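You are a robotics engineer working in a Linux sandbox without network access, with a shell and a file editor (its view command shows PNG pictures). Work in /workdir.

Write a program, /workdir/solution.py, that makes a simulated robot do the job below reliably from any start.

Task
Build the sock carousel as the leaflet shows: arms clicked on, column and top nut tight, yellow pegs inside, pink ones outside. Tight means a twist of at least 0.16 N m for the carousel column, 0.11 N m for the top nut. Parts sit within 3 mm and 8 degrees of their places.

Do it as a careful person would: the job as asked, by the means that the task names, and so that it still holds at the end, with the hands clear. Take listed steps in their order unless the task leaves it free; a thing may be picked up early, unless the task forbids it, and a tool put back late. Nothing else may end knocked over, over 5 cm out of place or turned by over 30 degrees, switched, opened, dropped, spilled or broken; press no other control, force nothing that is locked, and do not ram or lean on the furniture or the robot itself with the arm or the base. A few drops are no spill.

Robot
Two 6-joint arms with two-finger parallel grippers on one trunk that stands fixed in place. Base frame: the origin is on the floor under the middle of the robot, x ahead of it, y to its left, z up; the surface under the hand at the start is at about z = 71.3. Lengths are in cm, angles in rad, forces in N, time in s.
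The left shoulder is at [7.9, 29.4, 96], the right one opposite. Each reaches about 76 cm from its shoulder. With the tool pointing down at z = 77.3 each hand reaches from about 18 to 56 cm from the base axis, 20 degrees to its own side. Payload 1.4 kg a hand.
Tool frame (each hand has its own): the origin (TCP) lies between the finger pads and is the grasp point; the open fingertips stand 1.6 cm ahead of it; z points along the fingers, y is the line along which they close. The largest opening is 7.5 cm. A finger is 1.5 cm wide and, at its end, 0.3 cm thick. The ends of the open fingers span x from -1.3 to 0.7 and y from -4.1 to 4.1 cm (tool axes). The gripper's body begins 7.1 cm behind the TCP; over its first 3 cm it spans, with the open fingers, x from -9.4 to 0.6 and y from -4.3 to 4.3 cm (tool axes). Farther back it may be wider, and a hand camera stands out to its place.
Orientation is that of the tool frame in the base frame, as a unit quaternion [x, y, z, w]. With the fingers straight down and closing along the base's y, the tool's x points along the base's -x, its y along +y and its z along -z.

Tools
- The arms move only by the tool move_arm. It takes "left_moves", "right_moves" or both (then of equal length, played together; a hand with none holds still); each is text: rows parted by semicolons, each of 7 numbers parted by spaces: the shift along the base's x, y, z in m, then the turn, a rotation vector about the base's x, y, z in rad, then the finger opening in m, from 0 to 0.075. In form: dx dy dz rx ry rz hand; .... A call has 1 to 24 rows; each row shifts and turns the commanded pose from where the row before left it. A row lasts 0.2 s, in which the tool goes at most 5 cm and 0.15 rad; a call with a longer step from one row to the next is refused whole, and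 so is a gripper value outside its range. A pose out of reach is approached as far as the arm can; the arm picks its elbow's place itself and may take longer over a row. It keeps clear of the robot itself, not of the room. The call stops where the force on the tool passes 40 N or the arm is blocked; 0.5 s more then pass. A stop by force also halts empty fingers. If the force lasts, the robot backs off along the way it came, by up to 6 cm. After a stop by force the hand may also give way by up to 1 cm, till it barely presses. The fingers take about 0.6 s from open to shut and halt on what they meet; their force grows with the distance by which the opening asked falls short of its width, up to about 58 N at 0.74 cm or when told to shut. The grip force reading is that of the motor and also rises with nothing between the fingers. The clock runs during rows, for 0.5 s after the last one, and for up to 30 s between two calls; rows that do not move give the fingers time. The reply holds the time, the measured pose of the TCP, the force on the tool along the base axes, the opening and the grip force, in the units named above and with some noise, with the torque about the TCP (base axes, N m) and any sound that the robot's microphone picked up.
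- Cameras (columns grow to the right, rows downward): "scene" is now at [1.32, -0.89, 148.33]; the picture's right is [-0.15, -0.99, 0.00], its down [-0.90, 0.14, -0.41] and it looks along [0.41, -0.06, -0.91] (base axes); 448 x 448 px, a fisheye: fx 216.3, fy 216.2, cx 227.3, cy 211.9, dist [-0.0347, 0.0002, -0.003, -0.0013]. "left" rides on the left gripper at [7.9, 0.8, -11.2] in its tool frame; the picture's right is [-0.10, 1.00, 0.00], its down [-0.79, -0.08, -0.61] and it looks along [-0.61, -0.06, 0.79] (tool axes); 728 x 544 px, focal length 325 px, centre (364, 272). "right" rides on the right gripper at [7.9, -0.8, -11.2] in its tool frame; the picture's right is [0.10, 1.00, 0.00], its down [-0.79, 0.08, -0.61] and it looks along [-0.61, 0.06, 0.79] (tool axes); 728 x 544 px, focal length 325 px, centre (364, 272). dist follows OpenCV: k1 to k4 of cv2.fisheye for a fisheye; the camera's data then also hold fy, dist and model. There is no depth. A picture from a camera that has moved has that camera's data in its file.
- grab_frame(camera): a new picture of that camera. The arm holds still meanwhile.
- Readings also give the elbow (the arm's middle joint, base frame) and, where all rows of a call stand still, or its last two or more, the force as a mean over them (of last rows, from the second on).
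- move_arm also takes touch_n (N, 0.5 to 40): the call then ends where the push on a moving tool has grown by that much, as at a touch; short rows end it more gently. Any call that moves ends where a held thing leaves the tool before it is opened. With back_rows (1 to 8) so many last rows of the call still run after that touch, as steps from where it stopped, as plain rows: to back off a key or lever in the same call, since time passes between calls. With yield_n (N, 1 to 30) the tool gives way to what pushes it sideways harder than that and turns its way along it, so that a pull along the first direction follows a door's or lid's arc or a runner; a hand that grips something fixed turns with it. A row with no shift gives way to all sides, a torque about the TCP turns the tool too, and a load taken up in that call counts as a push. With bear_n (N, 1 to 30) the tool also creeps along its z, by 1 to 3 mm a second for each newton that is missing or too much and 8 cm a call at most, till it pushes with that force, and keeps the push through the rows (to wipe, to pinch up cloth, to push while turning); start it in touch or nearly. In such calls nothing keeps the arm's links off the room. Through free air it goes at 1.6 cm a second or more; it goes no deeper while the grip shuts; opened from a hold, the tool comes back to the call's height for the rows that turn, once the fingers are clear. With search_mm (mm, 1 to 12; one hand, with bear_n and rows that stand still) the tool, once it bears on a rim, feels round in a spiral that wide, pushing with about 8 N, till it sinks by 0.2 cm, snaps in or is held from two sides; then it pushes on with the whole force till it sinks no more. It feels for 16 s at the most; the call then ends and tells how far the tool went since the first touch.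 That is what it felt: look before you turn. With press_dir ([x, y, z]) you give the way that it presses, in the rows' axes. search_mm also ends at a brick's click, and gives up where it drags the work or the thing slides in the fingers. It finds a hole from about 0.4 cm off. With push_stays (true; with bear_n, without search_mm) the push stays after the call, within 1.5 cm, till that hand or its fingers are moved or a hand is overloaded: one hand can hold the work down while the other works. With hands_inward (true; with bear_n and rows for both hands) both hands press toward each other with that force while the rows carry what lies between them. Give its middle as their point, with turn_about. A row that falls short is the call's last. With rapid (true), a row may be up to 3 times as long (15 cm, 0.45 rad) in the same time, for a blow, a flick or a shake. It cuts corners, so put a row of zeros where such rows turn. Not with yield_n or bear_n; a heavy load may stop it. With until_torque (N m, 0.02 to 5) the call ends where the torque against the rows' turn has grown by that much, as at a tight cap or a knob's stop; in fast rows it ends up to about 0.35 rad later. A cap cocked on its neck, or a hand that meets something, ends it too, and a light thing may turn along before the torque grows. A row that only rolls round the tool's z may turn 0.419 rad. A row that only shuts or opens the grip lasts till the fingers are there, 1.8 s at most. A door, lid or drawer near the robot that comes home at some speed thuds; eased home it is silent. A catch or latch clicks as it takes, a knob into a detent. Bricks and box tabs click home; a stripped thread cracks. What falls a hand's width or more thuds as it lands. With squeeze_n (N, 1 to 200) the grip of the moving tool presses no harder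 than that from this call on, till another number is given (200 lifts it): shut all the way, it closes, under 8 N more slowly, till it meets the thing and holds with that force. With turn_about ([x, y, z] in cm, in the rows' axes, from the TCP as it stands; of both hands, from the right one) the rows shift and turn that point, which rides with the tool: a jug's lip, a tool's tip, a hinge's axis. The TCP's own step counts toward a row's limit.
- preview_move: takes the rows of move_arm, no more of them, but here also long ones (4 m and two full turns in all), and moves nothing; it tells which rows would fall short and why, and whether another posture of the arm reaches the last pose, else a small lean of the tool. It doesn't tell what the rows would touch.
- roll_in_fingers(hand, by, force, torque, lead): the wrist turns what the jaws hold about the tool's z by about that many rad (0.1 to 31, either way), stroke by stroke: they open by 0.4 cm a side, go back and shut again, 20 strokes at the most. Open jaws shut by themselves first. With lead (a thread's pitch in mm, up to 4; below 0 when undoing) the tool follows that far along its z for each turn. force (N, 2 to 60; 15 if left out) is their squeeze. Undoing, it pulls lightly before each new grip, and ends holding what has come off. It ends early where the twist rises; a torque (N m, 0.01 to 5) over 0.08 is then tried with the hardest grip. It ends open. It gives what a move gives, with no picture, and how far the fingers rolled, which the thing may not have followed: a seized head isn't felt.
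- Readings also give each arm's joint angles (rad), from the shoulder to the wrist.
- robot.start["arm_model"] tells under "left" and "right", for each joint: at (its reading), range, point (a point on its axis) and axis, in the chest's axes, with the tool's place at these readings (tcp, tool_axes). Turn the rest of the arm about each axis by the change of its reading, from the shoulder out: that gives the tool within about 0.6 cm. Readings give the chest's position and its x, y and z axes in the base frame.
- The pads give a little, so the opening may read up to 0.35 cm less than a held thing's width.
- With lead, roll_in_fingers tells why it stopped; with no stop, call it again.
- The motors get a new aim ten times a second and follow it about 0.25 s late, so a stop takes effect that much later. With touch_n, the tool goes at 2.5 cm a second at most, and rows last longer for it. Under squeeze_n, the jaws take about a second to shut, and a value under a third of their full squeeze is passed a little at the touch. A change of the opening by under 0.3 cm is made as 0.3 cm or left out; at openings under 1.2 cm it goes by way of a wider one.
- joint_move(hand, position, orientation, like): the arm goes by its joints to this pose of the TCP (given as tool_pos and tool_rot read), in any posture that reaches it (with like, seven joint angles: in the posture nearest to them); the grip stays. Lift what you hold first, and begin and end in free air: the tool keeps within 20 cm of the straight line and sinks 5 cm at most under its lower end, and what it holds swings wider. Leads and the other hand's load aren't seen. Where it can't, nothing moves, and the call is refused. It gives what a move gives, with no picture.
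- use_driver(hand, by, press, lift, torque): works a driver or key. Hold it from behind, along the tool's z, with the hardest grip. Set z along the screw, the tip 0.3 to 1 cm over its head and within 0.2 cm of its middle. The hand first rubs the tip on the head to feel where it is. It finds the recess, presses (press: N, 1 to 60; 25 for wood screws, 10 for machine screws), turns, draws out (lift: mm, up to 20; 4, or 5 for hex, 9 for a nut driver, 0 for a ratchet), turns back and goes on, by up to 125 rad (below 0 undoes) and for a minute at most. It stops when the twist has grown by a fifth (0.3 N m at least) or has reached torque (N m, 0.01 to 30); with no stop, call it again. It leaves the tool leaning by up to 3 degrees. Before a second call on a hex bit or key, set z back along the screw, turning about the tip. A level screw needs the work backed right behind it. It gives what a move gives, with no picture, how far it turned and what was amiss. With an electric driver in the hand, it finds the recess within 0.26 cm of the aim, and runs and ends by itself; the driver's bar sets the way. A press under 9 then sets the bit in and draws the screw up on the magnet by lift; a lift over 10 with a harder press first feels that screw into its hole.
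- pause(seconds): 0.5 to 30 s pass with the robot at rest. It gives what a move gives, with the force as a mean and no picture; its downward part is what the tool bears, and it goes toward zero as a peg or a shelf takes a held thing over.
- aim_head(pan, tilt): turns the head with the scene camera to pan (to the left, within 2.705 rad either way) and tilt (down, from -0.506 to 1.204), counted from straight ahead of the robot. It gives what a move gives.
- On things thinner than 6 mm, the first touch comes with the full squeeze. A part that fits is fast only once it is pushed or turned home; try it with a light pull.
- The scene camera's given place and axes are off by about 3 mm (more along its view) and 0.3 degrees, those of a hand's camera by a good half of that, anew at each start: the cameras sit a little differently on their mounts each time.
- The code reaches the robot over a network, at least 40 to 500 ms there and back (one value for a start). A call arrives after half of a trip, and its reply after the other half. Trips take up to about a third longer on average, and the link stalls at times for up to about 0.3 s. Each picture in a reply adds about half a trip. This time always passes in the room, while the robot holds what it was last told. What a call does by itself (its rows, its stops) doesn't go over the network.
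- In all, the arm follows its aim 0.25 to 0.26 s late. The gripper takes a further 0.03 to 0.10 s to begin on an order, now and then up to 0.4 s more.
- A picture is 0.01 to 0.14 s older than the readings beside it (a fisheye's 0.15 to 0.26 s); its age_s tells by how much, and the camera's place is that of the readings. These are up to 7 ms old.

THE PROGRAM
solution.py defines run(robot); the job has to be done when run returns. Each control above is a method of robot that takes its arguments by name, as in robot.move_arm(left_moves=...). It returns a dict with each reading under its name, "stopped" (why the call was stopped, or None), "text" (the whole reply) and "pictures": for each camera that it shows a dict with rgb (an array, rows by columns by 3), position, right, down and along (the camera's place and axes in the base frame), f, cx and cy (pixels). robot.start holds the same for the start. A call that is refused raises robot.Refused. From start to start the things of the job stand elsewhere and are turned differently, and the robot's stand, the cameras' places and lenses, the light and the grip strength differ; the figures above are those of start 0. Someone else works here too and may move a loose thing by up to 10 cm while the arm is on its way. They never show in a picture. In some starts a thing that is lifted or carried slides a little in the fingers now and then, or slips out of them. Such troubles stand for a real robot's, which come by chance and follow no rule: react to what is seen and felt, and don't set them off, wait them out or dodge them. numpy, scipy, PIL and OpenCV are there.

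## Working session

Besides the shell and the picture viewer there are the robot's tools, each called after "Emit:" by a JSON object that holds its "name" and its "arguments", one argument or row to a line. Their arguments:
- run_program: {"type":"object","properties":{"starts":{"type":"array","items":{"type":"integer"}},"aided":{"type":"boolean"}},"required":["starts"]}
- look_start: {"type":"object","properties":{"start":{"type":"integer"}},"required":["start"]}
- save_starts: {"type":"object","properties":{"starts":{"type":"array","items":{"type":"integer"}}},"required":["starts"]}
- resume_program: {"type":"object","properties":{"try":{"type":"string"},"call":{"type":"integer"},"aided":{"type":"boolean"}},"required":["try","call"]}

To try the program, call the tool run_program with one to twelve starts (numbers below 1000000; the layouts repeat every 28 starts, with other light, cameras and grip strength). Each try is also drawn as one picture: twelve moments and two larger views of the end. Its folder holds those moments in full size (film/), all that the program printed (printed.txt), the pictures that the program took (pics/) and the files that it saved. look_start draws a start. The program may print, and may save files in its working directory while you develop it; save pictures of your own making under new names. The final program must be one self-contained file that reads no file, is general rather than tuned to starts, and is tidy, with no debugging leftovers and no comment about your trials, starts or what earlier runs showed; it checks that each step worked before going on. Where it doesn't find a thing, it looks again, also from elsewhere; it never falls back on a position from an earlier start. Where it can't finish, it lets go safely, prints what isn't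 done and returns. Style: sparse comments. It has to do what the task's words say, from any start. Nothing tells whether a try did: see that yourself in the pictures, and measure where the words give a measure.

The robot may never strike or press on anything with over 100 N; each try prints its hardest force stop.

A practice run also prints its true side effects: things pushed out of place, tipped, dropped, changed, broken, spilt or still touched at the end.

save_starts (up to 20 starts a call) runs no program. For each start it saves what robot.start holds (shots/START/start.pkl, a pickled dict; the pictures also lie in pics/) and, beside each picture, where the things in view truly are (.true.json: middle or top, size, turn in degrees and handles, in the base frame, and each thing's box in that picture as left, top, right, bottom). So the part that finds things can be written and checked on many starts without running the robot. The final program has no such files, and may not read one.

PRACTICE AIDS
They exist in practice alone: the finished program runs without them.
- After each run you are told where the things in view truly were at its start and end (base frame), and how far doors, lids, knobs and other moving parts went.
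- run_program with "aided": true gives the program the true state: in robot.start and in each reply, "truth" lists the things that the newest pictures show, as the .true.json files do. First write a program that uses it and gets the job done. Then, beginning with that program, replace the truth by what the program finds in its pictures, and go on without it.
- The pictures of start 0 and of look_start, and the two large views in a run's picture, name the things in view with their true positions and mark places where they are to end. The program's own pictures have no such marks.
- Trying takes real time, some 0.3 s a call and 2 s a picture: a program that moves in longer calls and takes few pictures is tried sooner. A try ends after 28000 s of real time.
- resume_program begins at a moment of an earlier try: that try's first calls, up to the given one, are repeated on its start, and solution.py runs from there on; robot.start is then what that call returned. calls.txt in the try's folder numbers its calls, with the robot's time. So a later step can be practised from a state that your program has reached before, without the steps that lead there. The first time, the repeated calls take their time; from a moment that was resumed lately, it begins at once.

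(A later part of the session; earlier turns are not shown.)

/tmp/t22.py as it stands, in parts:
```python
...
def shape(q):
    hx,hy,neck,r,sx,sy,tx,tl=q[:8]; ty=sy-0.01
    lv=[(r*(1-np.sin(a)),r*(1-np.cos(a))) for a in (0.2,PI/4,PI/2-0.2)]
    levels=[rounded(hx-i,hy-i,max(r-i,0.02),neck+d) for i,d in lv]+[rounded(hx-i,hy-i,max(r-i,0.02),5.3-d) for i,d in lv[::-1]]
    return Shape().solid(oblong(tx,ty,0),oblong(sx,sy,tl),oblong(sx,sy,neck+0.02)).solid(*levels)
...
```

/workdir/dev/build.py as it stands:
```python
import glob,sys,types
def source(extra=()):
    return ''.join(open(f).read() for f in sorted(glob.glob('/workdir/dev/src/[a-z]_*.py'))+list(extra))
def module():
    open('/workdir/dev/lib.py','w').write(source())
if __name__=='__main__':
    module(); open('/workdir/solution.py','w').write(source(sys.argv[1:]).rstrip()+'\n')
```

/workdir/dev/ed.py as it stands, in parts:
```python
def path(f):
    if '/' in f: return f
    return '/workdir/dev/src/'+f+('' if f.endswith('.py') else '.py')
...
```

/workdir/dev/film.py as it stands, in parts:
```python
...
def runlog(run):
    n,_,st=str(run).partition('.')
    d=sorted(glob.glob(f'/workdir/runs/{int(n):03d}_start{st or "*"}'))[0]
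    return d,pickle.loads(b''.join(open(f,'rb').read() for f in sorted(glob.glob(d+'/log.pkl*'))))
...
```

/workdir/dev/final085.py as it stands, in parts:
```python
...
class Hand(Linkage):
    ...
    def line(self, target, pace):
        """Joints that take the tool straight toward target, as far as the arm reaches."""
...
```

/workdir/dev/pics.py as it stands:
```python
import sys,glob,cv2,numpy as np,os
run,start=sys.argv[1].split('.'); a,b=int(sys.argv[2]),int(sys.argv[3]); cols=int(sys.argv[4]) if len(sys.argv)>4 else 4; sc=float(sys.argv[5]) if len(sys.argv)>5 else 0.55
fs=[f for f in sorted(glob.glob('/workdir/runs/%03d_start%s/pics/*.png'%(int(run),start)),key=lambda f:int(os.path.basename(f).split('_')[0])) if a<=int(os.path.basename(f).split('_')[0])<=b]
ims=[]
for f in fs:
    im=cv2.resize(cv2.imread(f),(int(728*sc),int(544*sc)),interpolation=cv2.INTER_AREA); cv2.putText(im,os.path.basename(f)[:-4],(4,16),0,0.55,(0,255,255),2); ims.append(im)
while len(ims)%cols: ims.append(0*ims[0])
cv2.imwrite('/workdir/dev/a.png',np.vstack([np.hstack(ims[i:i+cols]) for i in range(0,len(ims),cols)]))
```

```bash
cd /workdir && cat dev/devrun.py | head -80; cat dev/multi; dev/fresh "hand=W.hands[0]; hand.told=0; W.carousel=Carousel((27.5,18.9)); hand.anchor(); W.press(hand, shifted(hand.here,-1.2*Z)); robot.grab_frame(camera='left'); robot.grab_frame(camera='scene')"
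```

```text
import pickle,time,sys,io,traceback
np.set_printoptions(precision=2,suppress=True,linewidth=200)
class Logged:
    def __init__(s,robot,base=0):
        s._r=robot; s.start=robot.start; s.Refused=robot.Refused; s.log=[]; s.n=base; s.truth=robot.start.get('truth')
    def __getattr__(s,name):
        def f(**kw):
            try: r=getattr(s._r,name)(**kw)
            except s.Refused as e:
                s.n+=1; s.log.append(dict(kind=name,kw=kw,refused=str(e),n=s.n)); raise
            s.n+=1; s.truth=r.get('truth',s.truth); d=dict(r)
            if d.get('pictures'): d['pictures']={c:dict(p,rgb=cv2.imencode('.png',p['rgb'])[1]) for c,p in d['pictures'].items()}
            s.log.append(dict(kind=name,kw=kw,r=d,n=s.n)); return r
        return f
    def save(s):
        b=pickle.dumps(dict(start=s.start,log=s.log))
        for i in range(0,len(b),35000000): open('log.pkl.%02d'%(i//35000000),'wb').write(b[i:i+35000000])
def _registry():
    g=globals(); reg={'kind%d'%i:k for i,k in enumerate(KINDS)}
    reg.update({'cls'+n:v for n,v in g.items() if isinstance(v,type) and v.__module__==Hand.__module__})
    return reg
def dump_state(obj,name):
    reg={id(v):k for k,v in _registry().items()}
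    class P(pickle.Pickler):
        def persistent_id(s,o):
            if isinstance(o,Logged): return 'robot'
            if isinstance(o,(Picture,Heights)): return 'none'
            return reg.get(id(o))
    P(open(name,'wb')).dump(obj)
def load_state(name,robot):
    reg=_registry(); reg['robot']=robot; reg['none']=None
    class U(pickle.Unpickler):
        def persistent_load(s,k): return reg[k]
    return U(open(name,'rb')).load()
def true_things(robot,word): return [t for t in robot.truth or [] if word in t['name']]
#!/bin/bash
# dev/multi "code" RUN.start@CALL ... : like go, but picks the saved state that matches robot.start
cd /workdir; code=$1; shift
paths=$(for a in "$@"; do r=${a%%.*}; s=${a#*.}; printf "'/workdir/runs/%03d_start%s/state_%s.pkl'," $r ${s%@*} ${s#*@}; done)
cat > /tmp/main.py <<EOT
def until(W,done):
    for _ in range(40):
        if done(): return
        W.attempt(W.next_step); checkpoint(W)
def run(robot):
    def off(p):
        W=load_state(p,robot)
        return min(sum(length(np.array(h.reply[n+'_joint angles'])-robot.start[n+'_joint angles']) for n in ('left','right')) for h in W.hands)
    robot,W=boot(robot,min([$paths],key=off))
    try:
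        $code
    except Exception: traceback.print_exc(file=sys.stdout)
    robot.save()
EOT
python3 dev/build.py dev/devrun.py dev/xlib.py /tmp/x.py /tmp/main.py && python3 -c "import solution"
```

Emit:
{"name": "resume_program", "arguments": {
  "try": "085_start128",
  "call": 916,
  "aided": true
}}

```text
start 128: the program ran to its end; ended at 1488 s after 15 calls; force stops 0; side effects: none; picture: runs/091_start128/film.png
truly, at the start (base frame, cm): weighted carousel foot middle [34.1, 19.3, 75.8], turned -40.0 degrees; carousel hub middle [66.0, -17.7, 75.1], turned 162.0 degrees; carousel arm middle [29.0, -6.2, 74.5], turned 125.0 degrees; carousel arm middle [43.3, -3.0, 74.5], turned 165.0 degrees; carousel arm middle [60.2, 0.8, 74.5], turned 26.0 degrees; carousel arm middle [44.0, 5.2, 74.5], turned -51.0 degrees; yellow sock peg middle [59.9, -13.6, 76.6], turned 132.0 degrees; yellow sock peg middle [39.7, -8.8, 76.6], turned -60.0 degrees; yellow sock peg middle [49.9, 10.7, 76.6], turned -27.0 degrees; yellow sock peg middle [53.5, 13.4, 76.6], turned -44.0 degrees; pink sock peg middle [35.6, -3.6, 76.6], turned 68.0 degrees; pink sock peg middle [35.0, 3.2, 76.6], turned 143.0 degrees; pink sock peg middle [66.0, -1.0, 76.6], turned 70.0 degrees; pink sock peg middle [44.2, 14.8, 76.6], turned -118.0 degrees; carousel column middle [23.0, 6.6, 75.6], turned 139.0 degrees; top nut middle [73.9, -7.9, 75.0], turned -27.0 degrees
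truly, at the end (base frame, cm): weighted carousel foot middle [27.3, 18.3, 75.8], turned -38.0 degrees; carousel arm middle [31.4, 13.9, 86.4], turned -46.0 degrees; carousel arm middle [22.8, 14.3, 86.4], turned -140.0 degrees; carousel arm middle [40.4, 22.2, 74.5], turned 150.0 degrees; carousel arm middle [23.2, 22.6, 86.4], turned 133.0 degrees; yellow sock peg middle [26.7, 28.2, 74.6], turned 15.0 degrees; yellow sock peg middle [31.6, 12.1, 74.6], turned -49.0 degrees; pink sock peg middle [33.1, 24.6, 74.8], turned -39.0 degrees; top nut middle [27.3, 18.3, 88.0], turned -2.0 degrees; thumb nut middle [18.7, 44.9, 74.7], turned 135.0 degrees; spacer sleeve middle [23.3, 49.5, 76.3], turned -45.0 degrees; winch plate middle [10.3, 55.5, 77.9], turned -45.0 degrees; winch leaflet middle [21.8, 67.1, 88.7], turned -45.0 degrees; thumb nut middle [22.8, 40.8, 74.7], turned 135.0 degrees; spacer sleeve middle [27.2, 45.6, 76.3], turned -45.0 degrees; winch bridge middle [1.1, 46.3, 74.4], turned -45.0 degrees
```

```bash
cd /workdir && cut -c1-330 runs/091_start128/trace.txt | head -60; python3 dev/pics.py 85.128 905 988 6 0.42
```

```text
[8] press 6 -0.20 [0.  2.9 1.9] [] [([27.3, 18.3, 82.1], -102.0, 0, 76.2)]
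[9] press 6 -1.50 [0.1 3.6 1.4] [] [([27.3, 18.3, 82.1], -102.0, 0, 76.2)]
[10] press 6 -1.51 [ 2.6  0.9 -0.5] [] [([27.3, 18.3, 82.1], -102.0, 0, 76.2)]
```

View /workdir/dev/a.png

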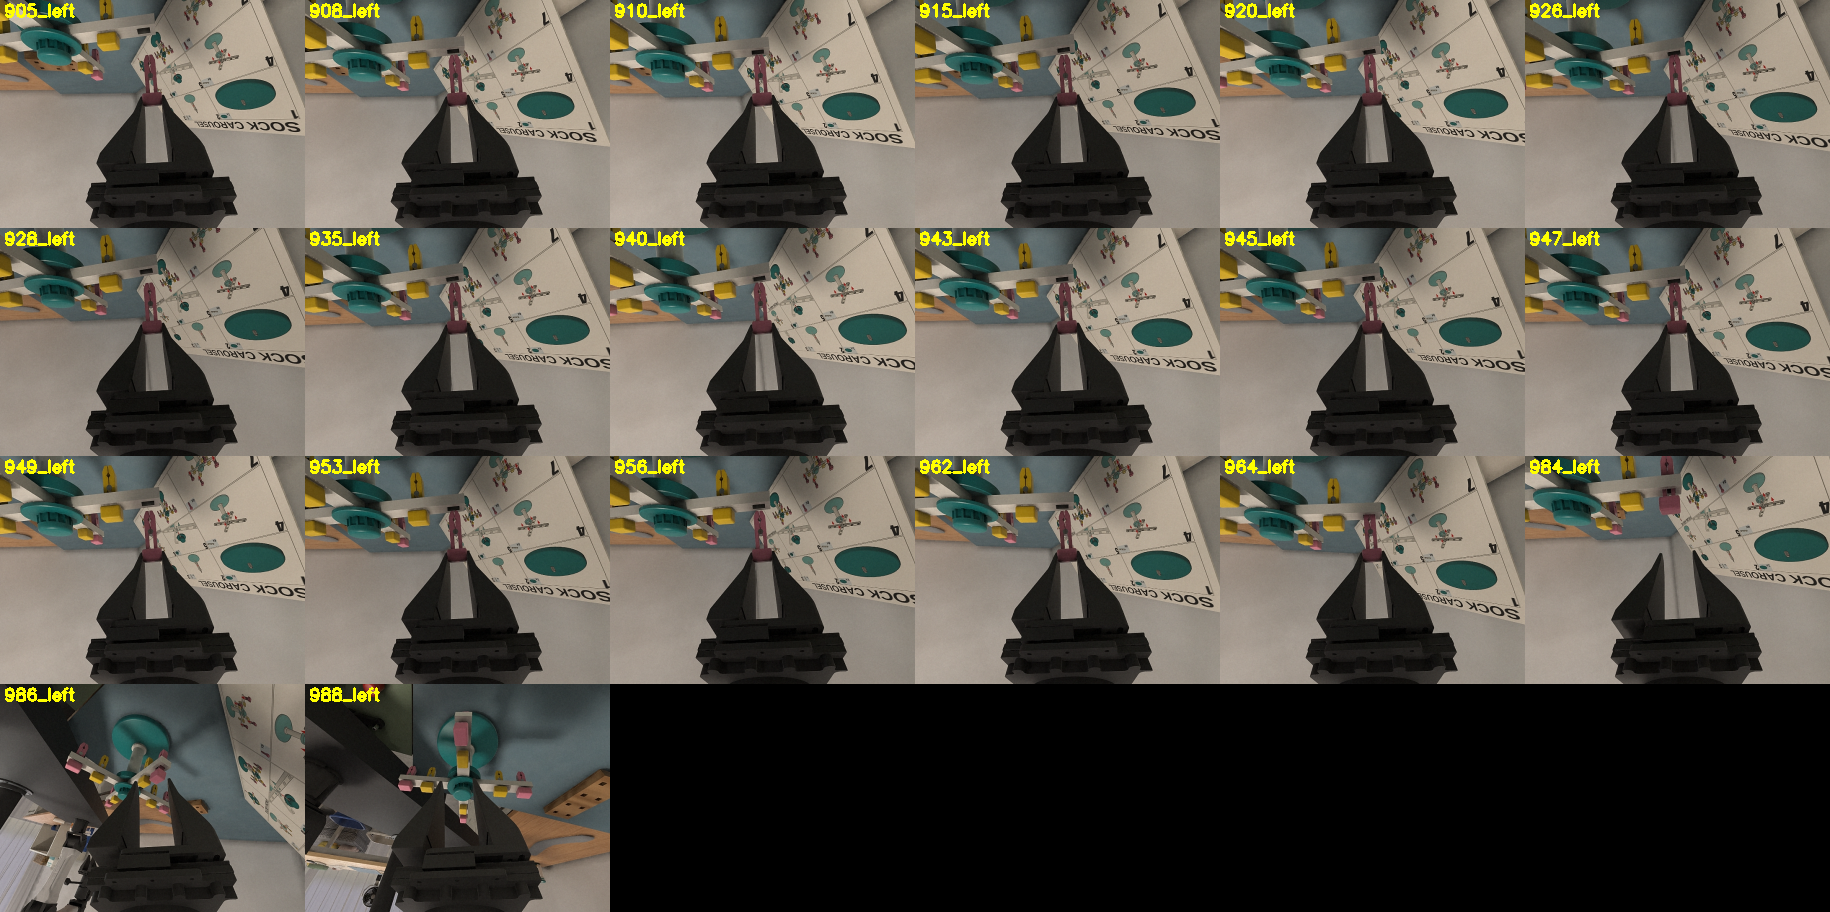

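```bash
cd /workdir && python3 - <<'E'
import glob,os,cv2,numpy as np
fs=sorted(glob.glob('/workdir/runs/085_start128/film/*.png'))
ims=[]
for f in fs:
    im=cv2.imread(f); s=im.shape[0]/448
    c=cv2.resize(im[int(230*s):int(330*s),int(105*s):int(205*s)],(400,400),interpolation=cv2.INTER_CUBIC); c=cv2.convertScaleAbs(c,alpha=1.7)
    for k in range(0,400,50): cv2.line(c,(k,0),(k,400),(0,0,255),1); cv2.line(c,(0,k),(400,k),(0,0,255),1)
    cv2.putText(c,os.path.basename(f),(4,16),0,0.6,(0,255,255),2); ims.append(c)
cv2.imwrite('dev/a.png',np.vstack([np.hstack(ims[i:i+4]) for i in range(0,12,4)]))
E
grep -l "force stops [1-9]" -r runs/*/printed.txt 2>/dev/null | head; cat dev/st.py | head -40
```

```text
import sys; sys.path.insert(0,'/workdir/dev')
import build,types
S=types.ModuleType('S'); sys.modules['S']=S
exec(compile(build.source(['/workdir/dev/devrun.py','/workdir/dev/xlib.py']),'S','exec'),S.__dict__)
S.QUIET=False
class Dummy:
    n=0; truth=None
    class Refused(Exception): pass
def state(run,start,call):
    W=S.load_state('/workdir/runs/%03d_start%d/state_%d.pkl'%(run,start,call),Dummy()); S.WORK[0]=W
    W.ground=S.Heights.ground(W.room,W.hands)
    if W.carousel: W.carousel.update(); W.carousel.__dict__.setdefault('missed',set())
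    W.__dict__.setdefault('tumbled',False); W.__dict__.setdefault('upturned',None)
    return W
globals().update({k:v for k,v in S.__dict__.items() if not k.startswith('__')})
```

View /workdir/dev/a.png

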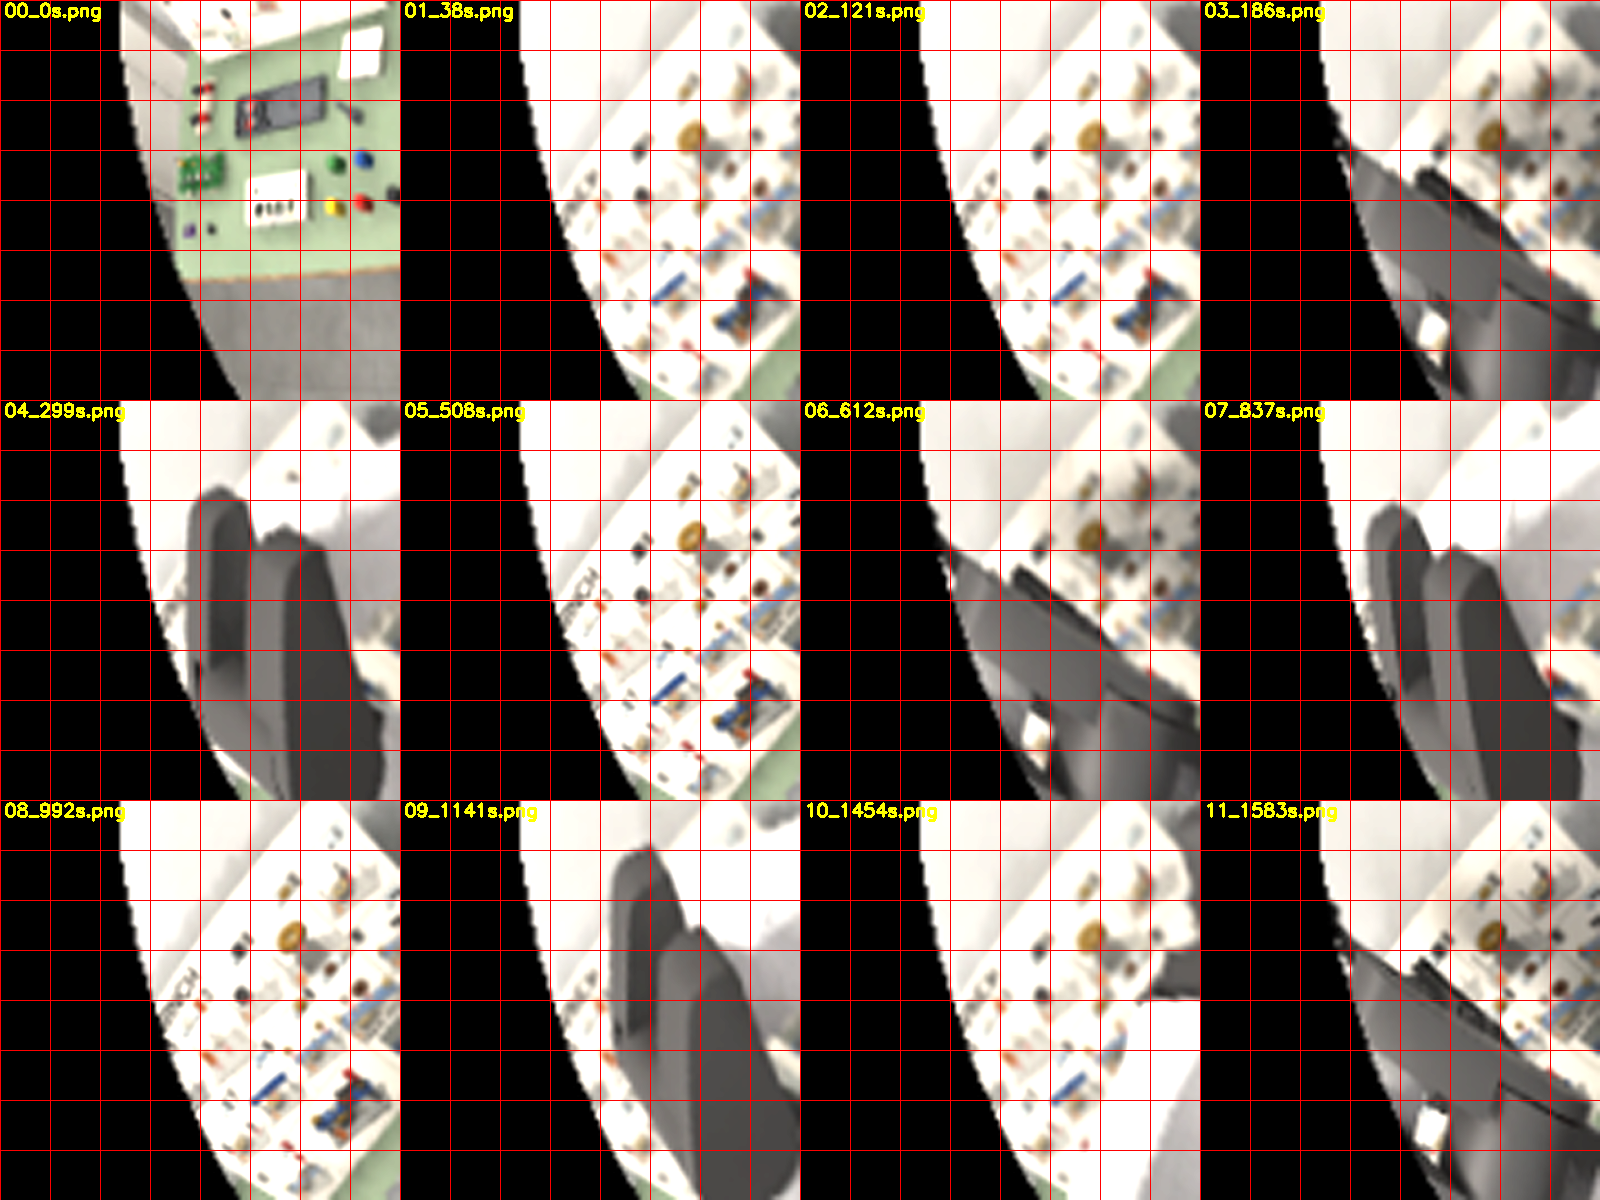

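```bash
cd /workdir && python3 - <<'E'
import glob,os,cv2,numpy as np
fs=sorted(glob.glob('/workdir/runs/085_start128/film/*.png'))
ims=[]
for f in [fs[i] for i in (1,5,8,9,10,11)]:
    im=cv2.imread(f); s=im.shape[0]/448; o=(im.shape[1]-im.shape[0])//2
    c=cv2.resize(im[int(230*s):int(320*s),o+int(110*s):o+int(200*s)],(360,360),interpolation=cv2.INTER_CUBIC); c=cv2.convertScaleAbs(c,alpha=1.5)
    for k in range(0,360,60): cv2.line(c,(k,0),(k,400),(0,0,255),1); cv2.line(c,(0,k),(400,k),(0,0,255),1)
    cv2.putText(c,os.path.basename(f),(4,16),0,0.6,(0,255,255),2); ims.append(c)
cv2.imwrite('dev/a.png',np.vstack([np.hstack(ims[i:i+3]) for i in range(0,6,3)]))
E
```

```text
(no output)
```

View /workdir/dev/a.png

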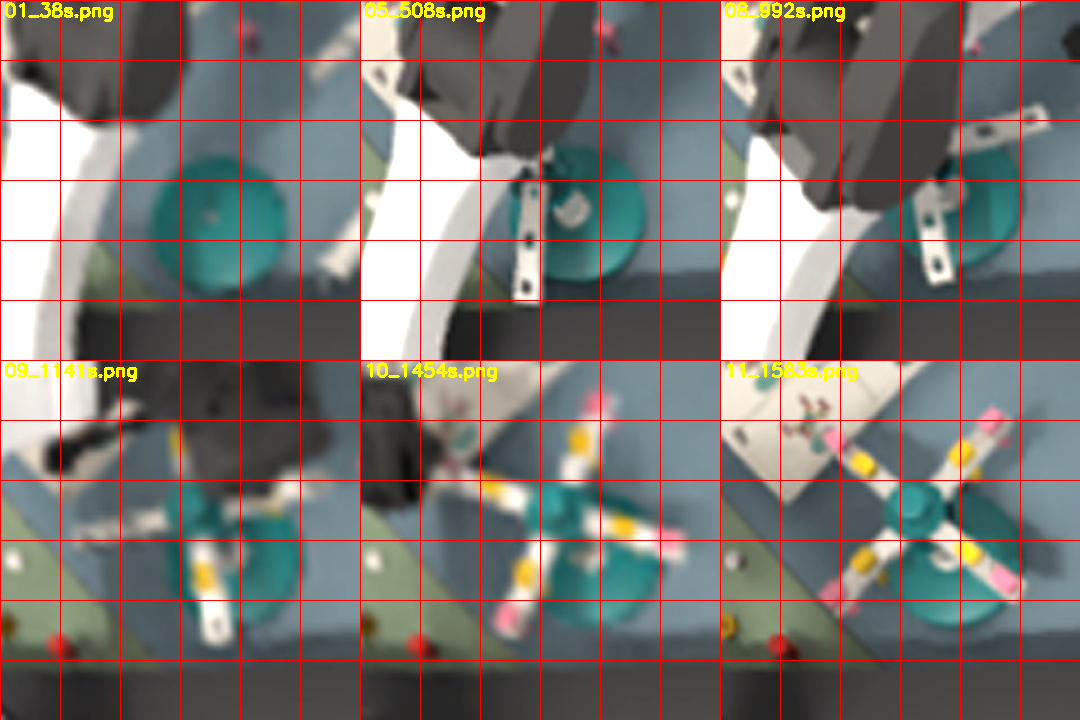

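```bash
cd /workdir && grep -l -i "force on the tool\|passed\|overload" runs/0[5-8]*/trace.txt | head; grep -h -o "stopped in row [0-9]* ([a-z]* hand): .\{30\}" runs/0[5-8]*/trace.txt | sed 's/row [0-9]*//' | sort | uniq -c; ls -d runs/066* runs/067*; sed -n 1,200p dev/xlib.py | grep -n "def " ; cat dev/moves.py | head -20
```

```text
      6 stopped in  (left hand): the held thing left the tool; 
    174 stopped in  (left hand): the torque grew by the amount 
      2 stopped in  (right hand): the held thing left the tool; 
     26 stopped in  (right hand): the torque grew by the amount 
runs/066_start56
runs/066_start57
runs/066_start58
runs/066_start59
runs/066_start60
runs/066_start61
runs/066_start62
runs/066_start64
runs/066_start76
runs/066_start80
runs/066_start81
runs/066_start82
runs/067_start58
runs/067_start59
runs/067_start60
runs/067_start62
runs/067_start65
runs/067_start66
runs/067_start67
runs/067_start69
runs/067_start71
runs/067_start72
runs/067_start76
runs/067_start81
1:def log(*a):
5:def tr(robot,*words): return [(x['centre'],x['yaw'],x['tilt'],x['foot_top_z'][0]) for w in words for x in true_things(robot,w) if 'thumb' not in x['name']]
6:def near(robot,word,p,r=4): return [(x['centre'],x['yaw'],x['tilt'],x['foot_top_z'][0]) for x in true_things(robot,word) if length(np.array(x['centre'])[:2]-p[:2])<r and x['centre'][2]>p[2]-5]
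7:def trace(*a):
10:def say(h,tag,word=None):
13:def boot(robot,path):
30:def checkpoint(W,loud=True):
32:def report(W,robot=None):
34:def overlay(p,items,box=(164,30,564,400),sc=2):
41:def debug(hand,p,held=None,slot=None):
"""dev/py dev/moves.py RUN.start word [min] : when a single thing truly moved"""
import sys,numpy as np
from film import runlog
d,L=runlog(sys.argv[1]); last=None; lim=float(sys.argv[3]) if len(sys.argv)>3 else 0.3
for e in L['log']:
    for x in (e.get('r') or {}).get('truth') or []:
        if sys.argv[2] in x['name'] and (last is None or np.linalg.norm(np.subtract(x['centre'],last))>lim):
            last=x['centre']; print(e['n'],x['name'],x['centre'],x['yaw'],x.get('tilt'))
```

```bash
cd /workdir && cat > /tmp/fs.py <<'E'
import sys,glob,os
from film import runlog
for d in sorted(glob.glob('/workdir/runs/06[67]_start*')):
    r,s=os.path.basename(d).split('_start')
    try: _,L=runlog('%d.%s'%(int(r),s))
    except Exception as e: print(d,e); continue
    for e in L['log']:
        st=(e.get('r') or {}).get('stopped')
        if st and 'torque grew' not in st and 'left the tool' not in st: print(r,s,e['n'],st[:250],e['r'].get('heard'))
E
dev/py /tmp/fs.py
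```

```text
066 59 462 stopped in row 5 (right hand): the force on the tool passed its limit at 151 N (the readings are from after the stop); the commanded pose is now the measured one None
067 62 416 stopped in row 2 (left hand): the force on the tool passed its limit at 42 N (the readings are from after the stop); the commanded pose is now the measured one None
```

```bash
cd /workdir && awk -F'[][]' '$2>=435 && $2<=470' runs/066_start59/trace.txt | cut -c1-250 | tail -50; python3 dev/pics.py 85.128 250 499 10 0.26; ls runs/085_start128/pics | grep png | awk -F_ '$1>=250 && $1<=499' | wc -l
```

```text
[440] search arm 1 1
[440] move arm 3.26 right [0.35] [0.96] [1.8] 1 [ 31.28 -56.94  74.5 ]
[442] confirm arm 0.99 142.00 1.00 1.00 [ 0.17 -0.18  0.02 -0.    0.    0.  ] [ 0.    0.   -0.01]
[444] confirm arm 0.99 178.00 1.00 1.00 [-0.21  0.1   0.05  0.    0.    0.  ] [-0.04 -0.01  0.05]
[445] pick miss [ 0.06 -0.04 -0.03  0.    0.   -0.  ]
[449]    held 0.99 171.00 [ 3.17 -0.01  0.9 ]
   [449] met 0.86/65 0.90/258 dz -0.15 spun [-0.    0.01 -0.04] [ 0.1 -0.4 44.8] [(-45.0, 0)] SKEW seen -0.9 true -1 ERR arm lean 20 along 0.01 prior -0.07 lat 0.12
[449]    miss [ 0.78 -6.76 -3.54 -0.44 -0.01  5.74]
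[451]    held 0.97 171.00 [ 3.17 -0.01  0.9 ]
   [451] met 0.86/88 0.90/257 dz -0.09 spun [ 0.07 -0.04 -0.  ] [ 0.  -0.4 44.5] [(-45.0, 0)] SKEW seen 0.3 true 0 ERR arm lean 20 along -0.09 prior -0.18 lat 0.14
[451]    miss [-0.7  -0.14 -1.81 -0.1  -0.04  0.01]
[456]    held 0.99 171.00 [ 3.17 -0.02  0.9 ]
   [456] met 0.84/95 0.89/275 dz -0.08 spun [ 0.08 -0.03  0.  ] [-0.  -0.3 44.8] [(-45.0, 0)] SKEW seen -3.2 true -3 ERR arm lean 20 along -0.11 prior -0.19 lat 0.12
[456]    miss [ 0.09  0.97  0.12  0.08 -0.17  0.48]
[457] dip 0.79 [-1.2 -2.3  0.7] [([33.7, -2.9, 86.4], 132.0, 179, 85.8)]
   [458] met 0.87/140 0.94/248 dz -0.03 spun [-0.   -0.05 -0.03] [-0.2 -0.5 46.8] [(-43.0, 0)] SKEW seen -5.3 true -5 ERR arm lean 20 along -0.17 prior -0.26 lat 0.09
[458] sunk 0.77 [-0.03  0.03  0.03] [-0.04  0.05 -0.77]
[458] square [ 0.    0.    0.    1.39 -0.75  5.21] [-1.2 -2.3  0.7]
   [461] met 0.84/159 0.92/252 dz -0.06 spun [ 0.05 -0.01  0.01] [-0.1 -0.3 42.2] [(-48.0, 0)] SKEW seen -2.0 true -1 ERR arm lean 20 along -0.05 prior -0.13 lat 0.09
[461] square [ 0.    0.    0.    0.93 -0.28  2.12] [-2.9 -2.7  0.9]
[462] TROUBLE the right hand has met something 
[466]    held 0.13 171.00 [3.08 0.03 0.89]
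[470]    land 0.32 0.62 [-5.5 -0.7  4.8]
66
```

View /workdir/dev/a.png

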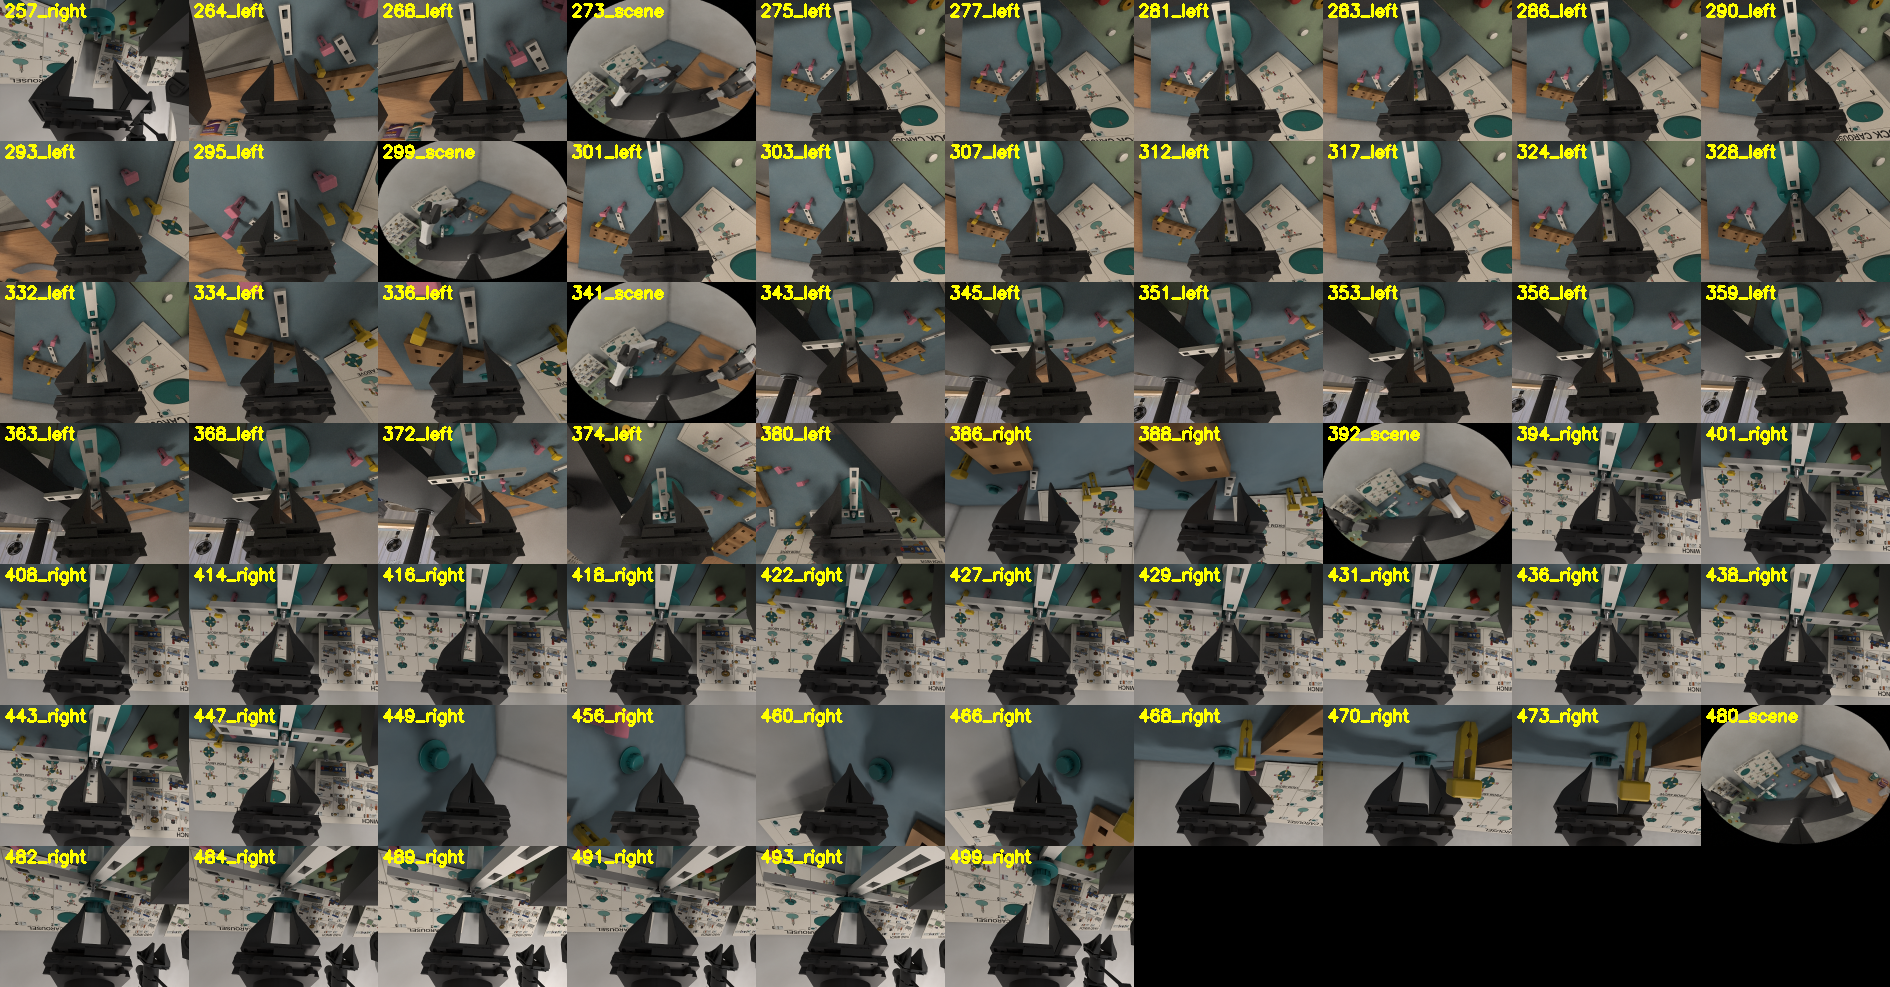

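```bash
cd /workdir && dev/go
```

```text
(no output)
```

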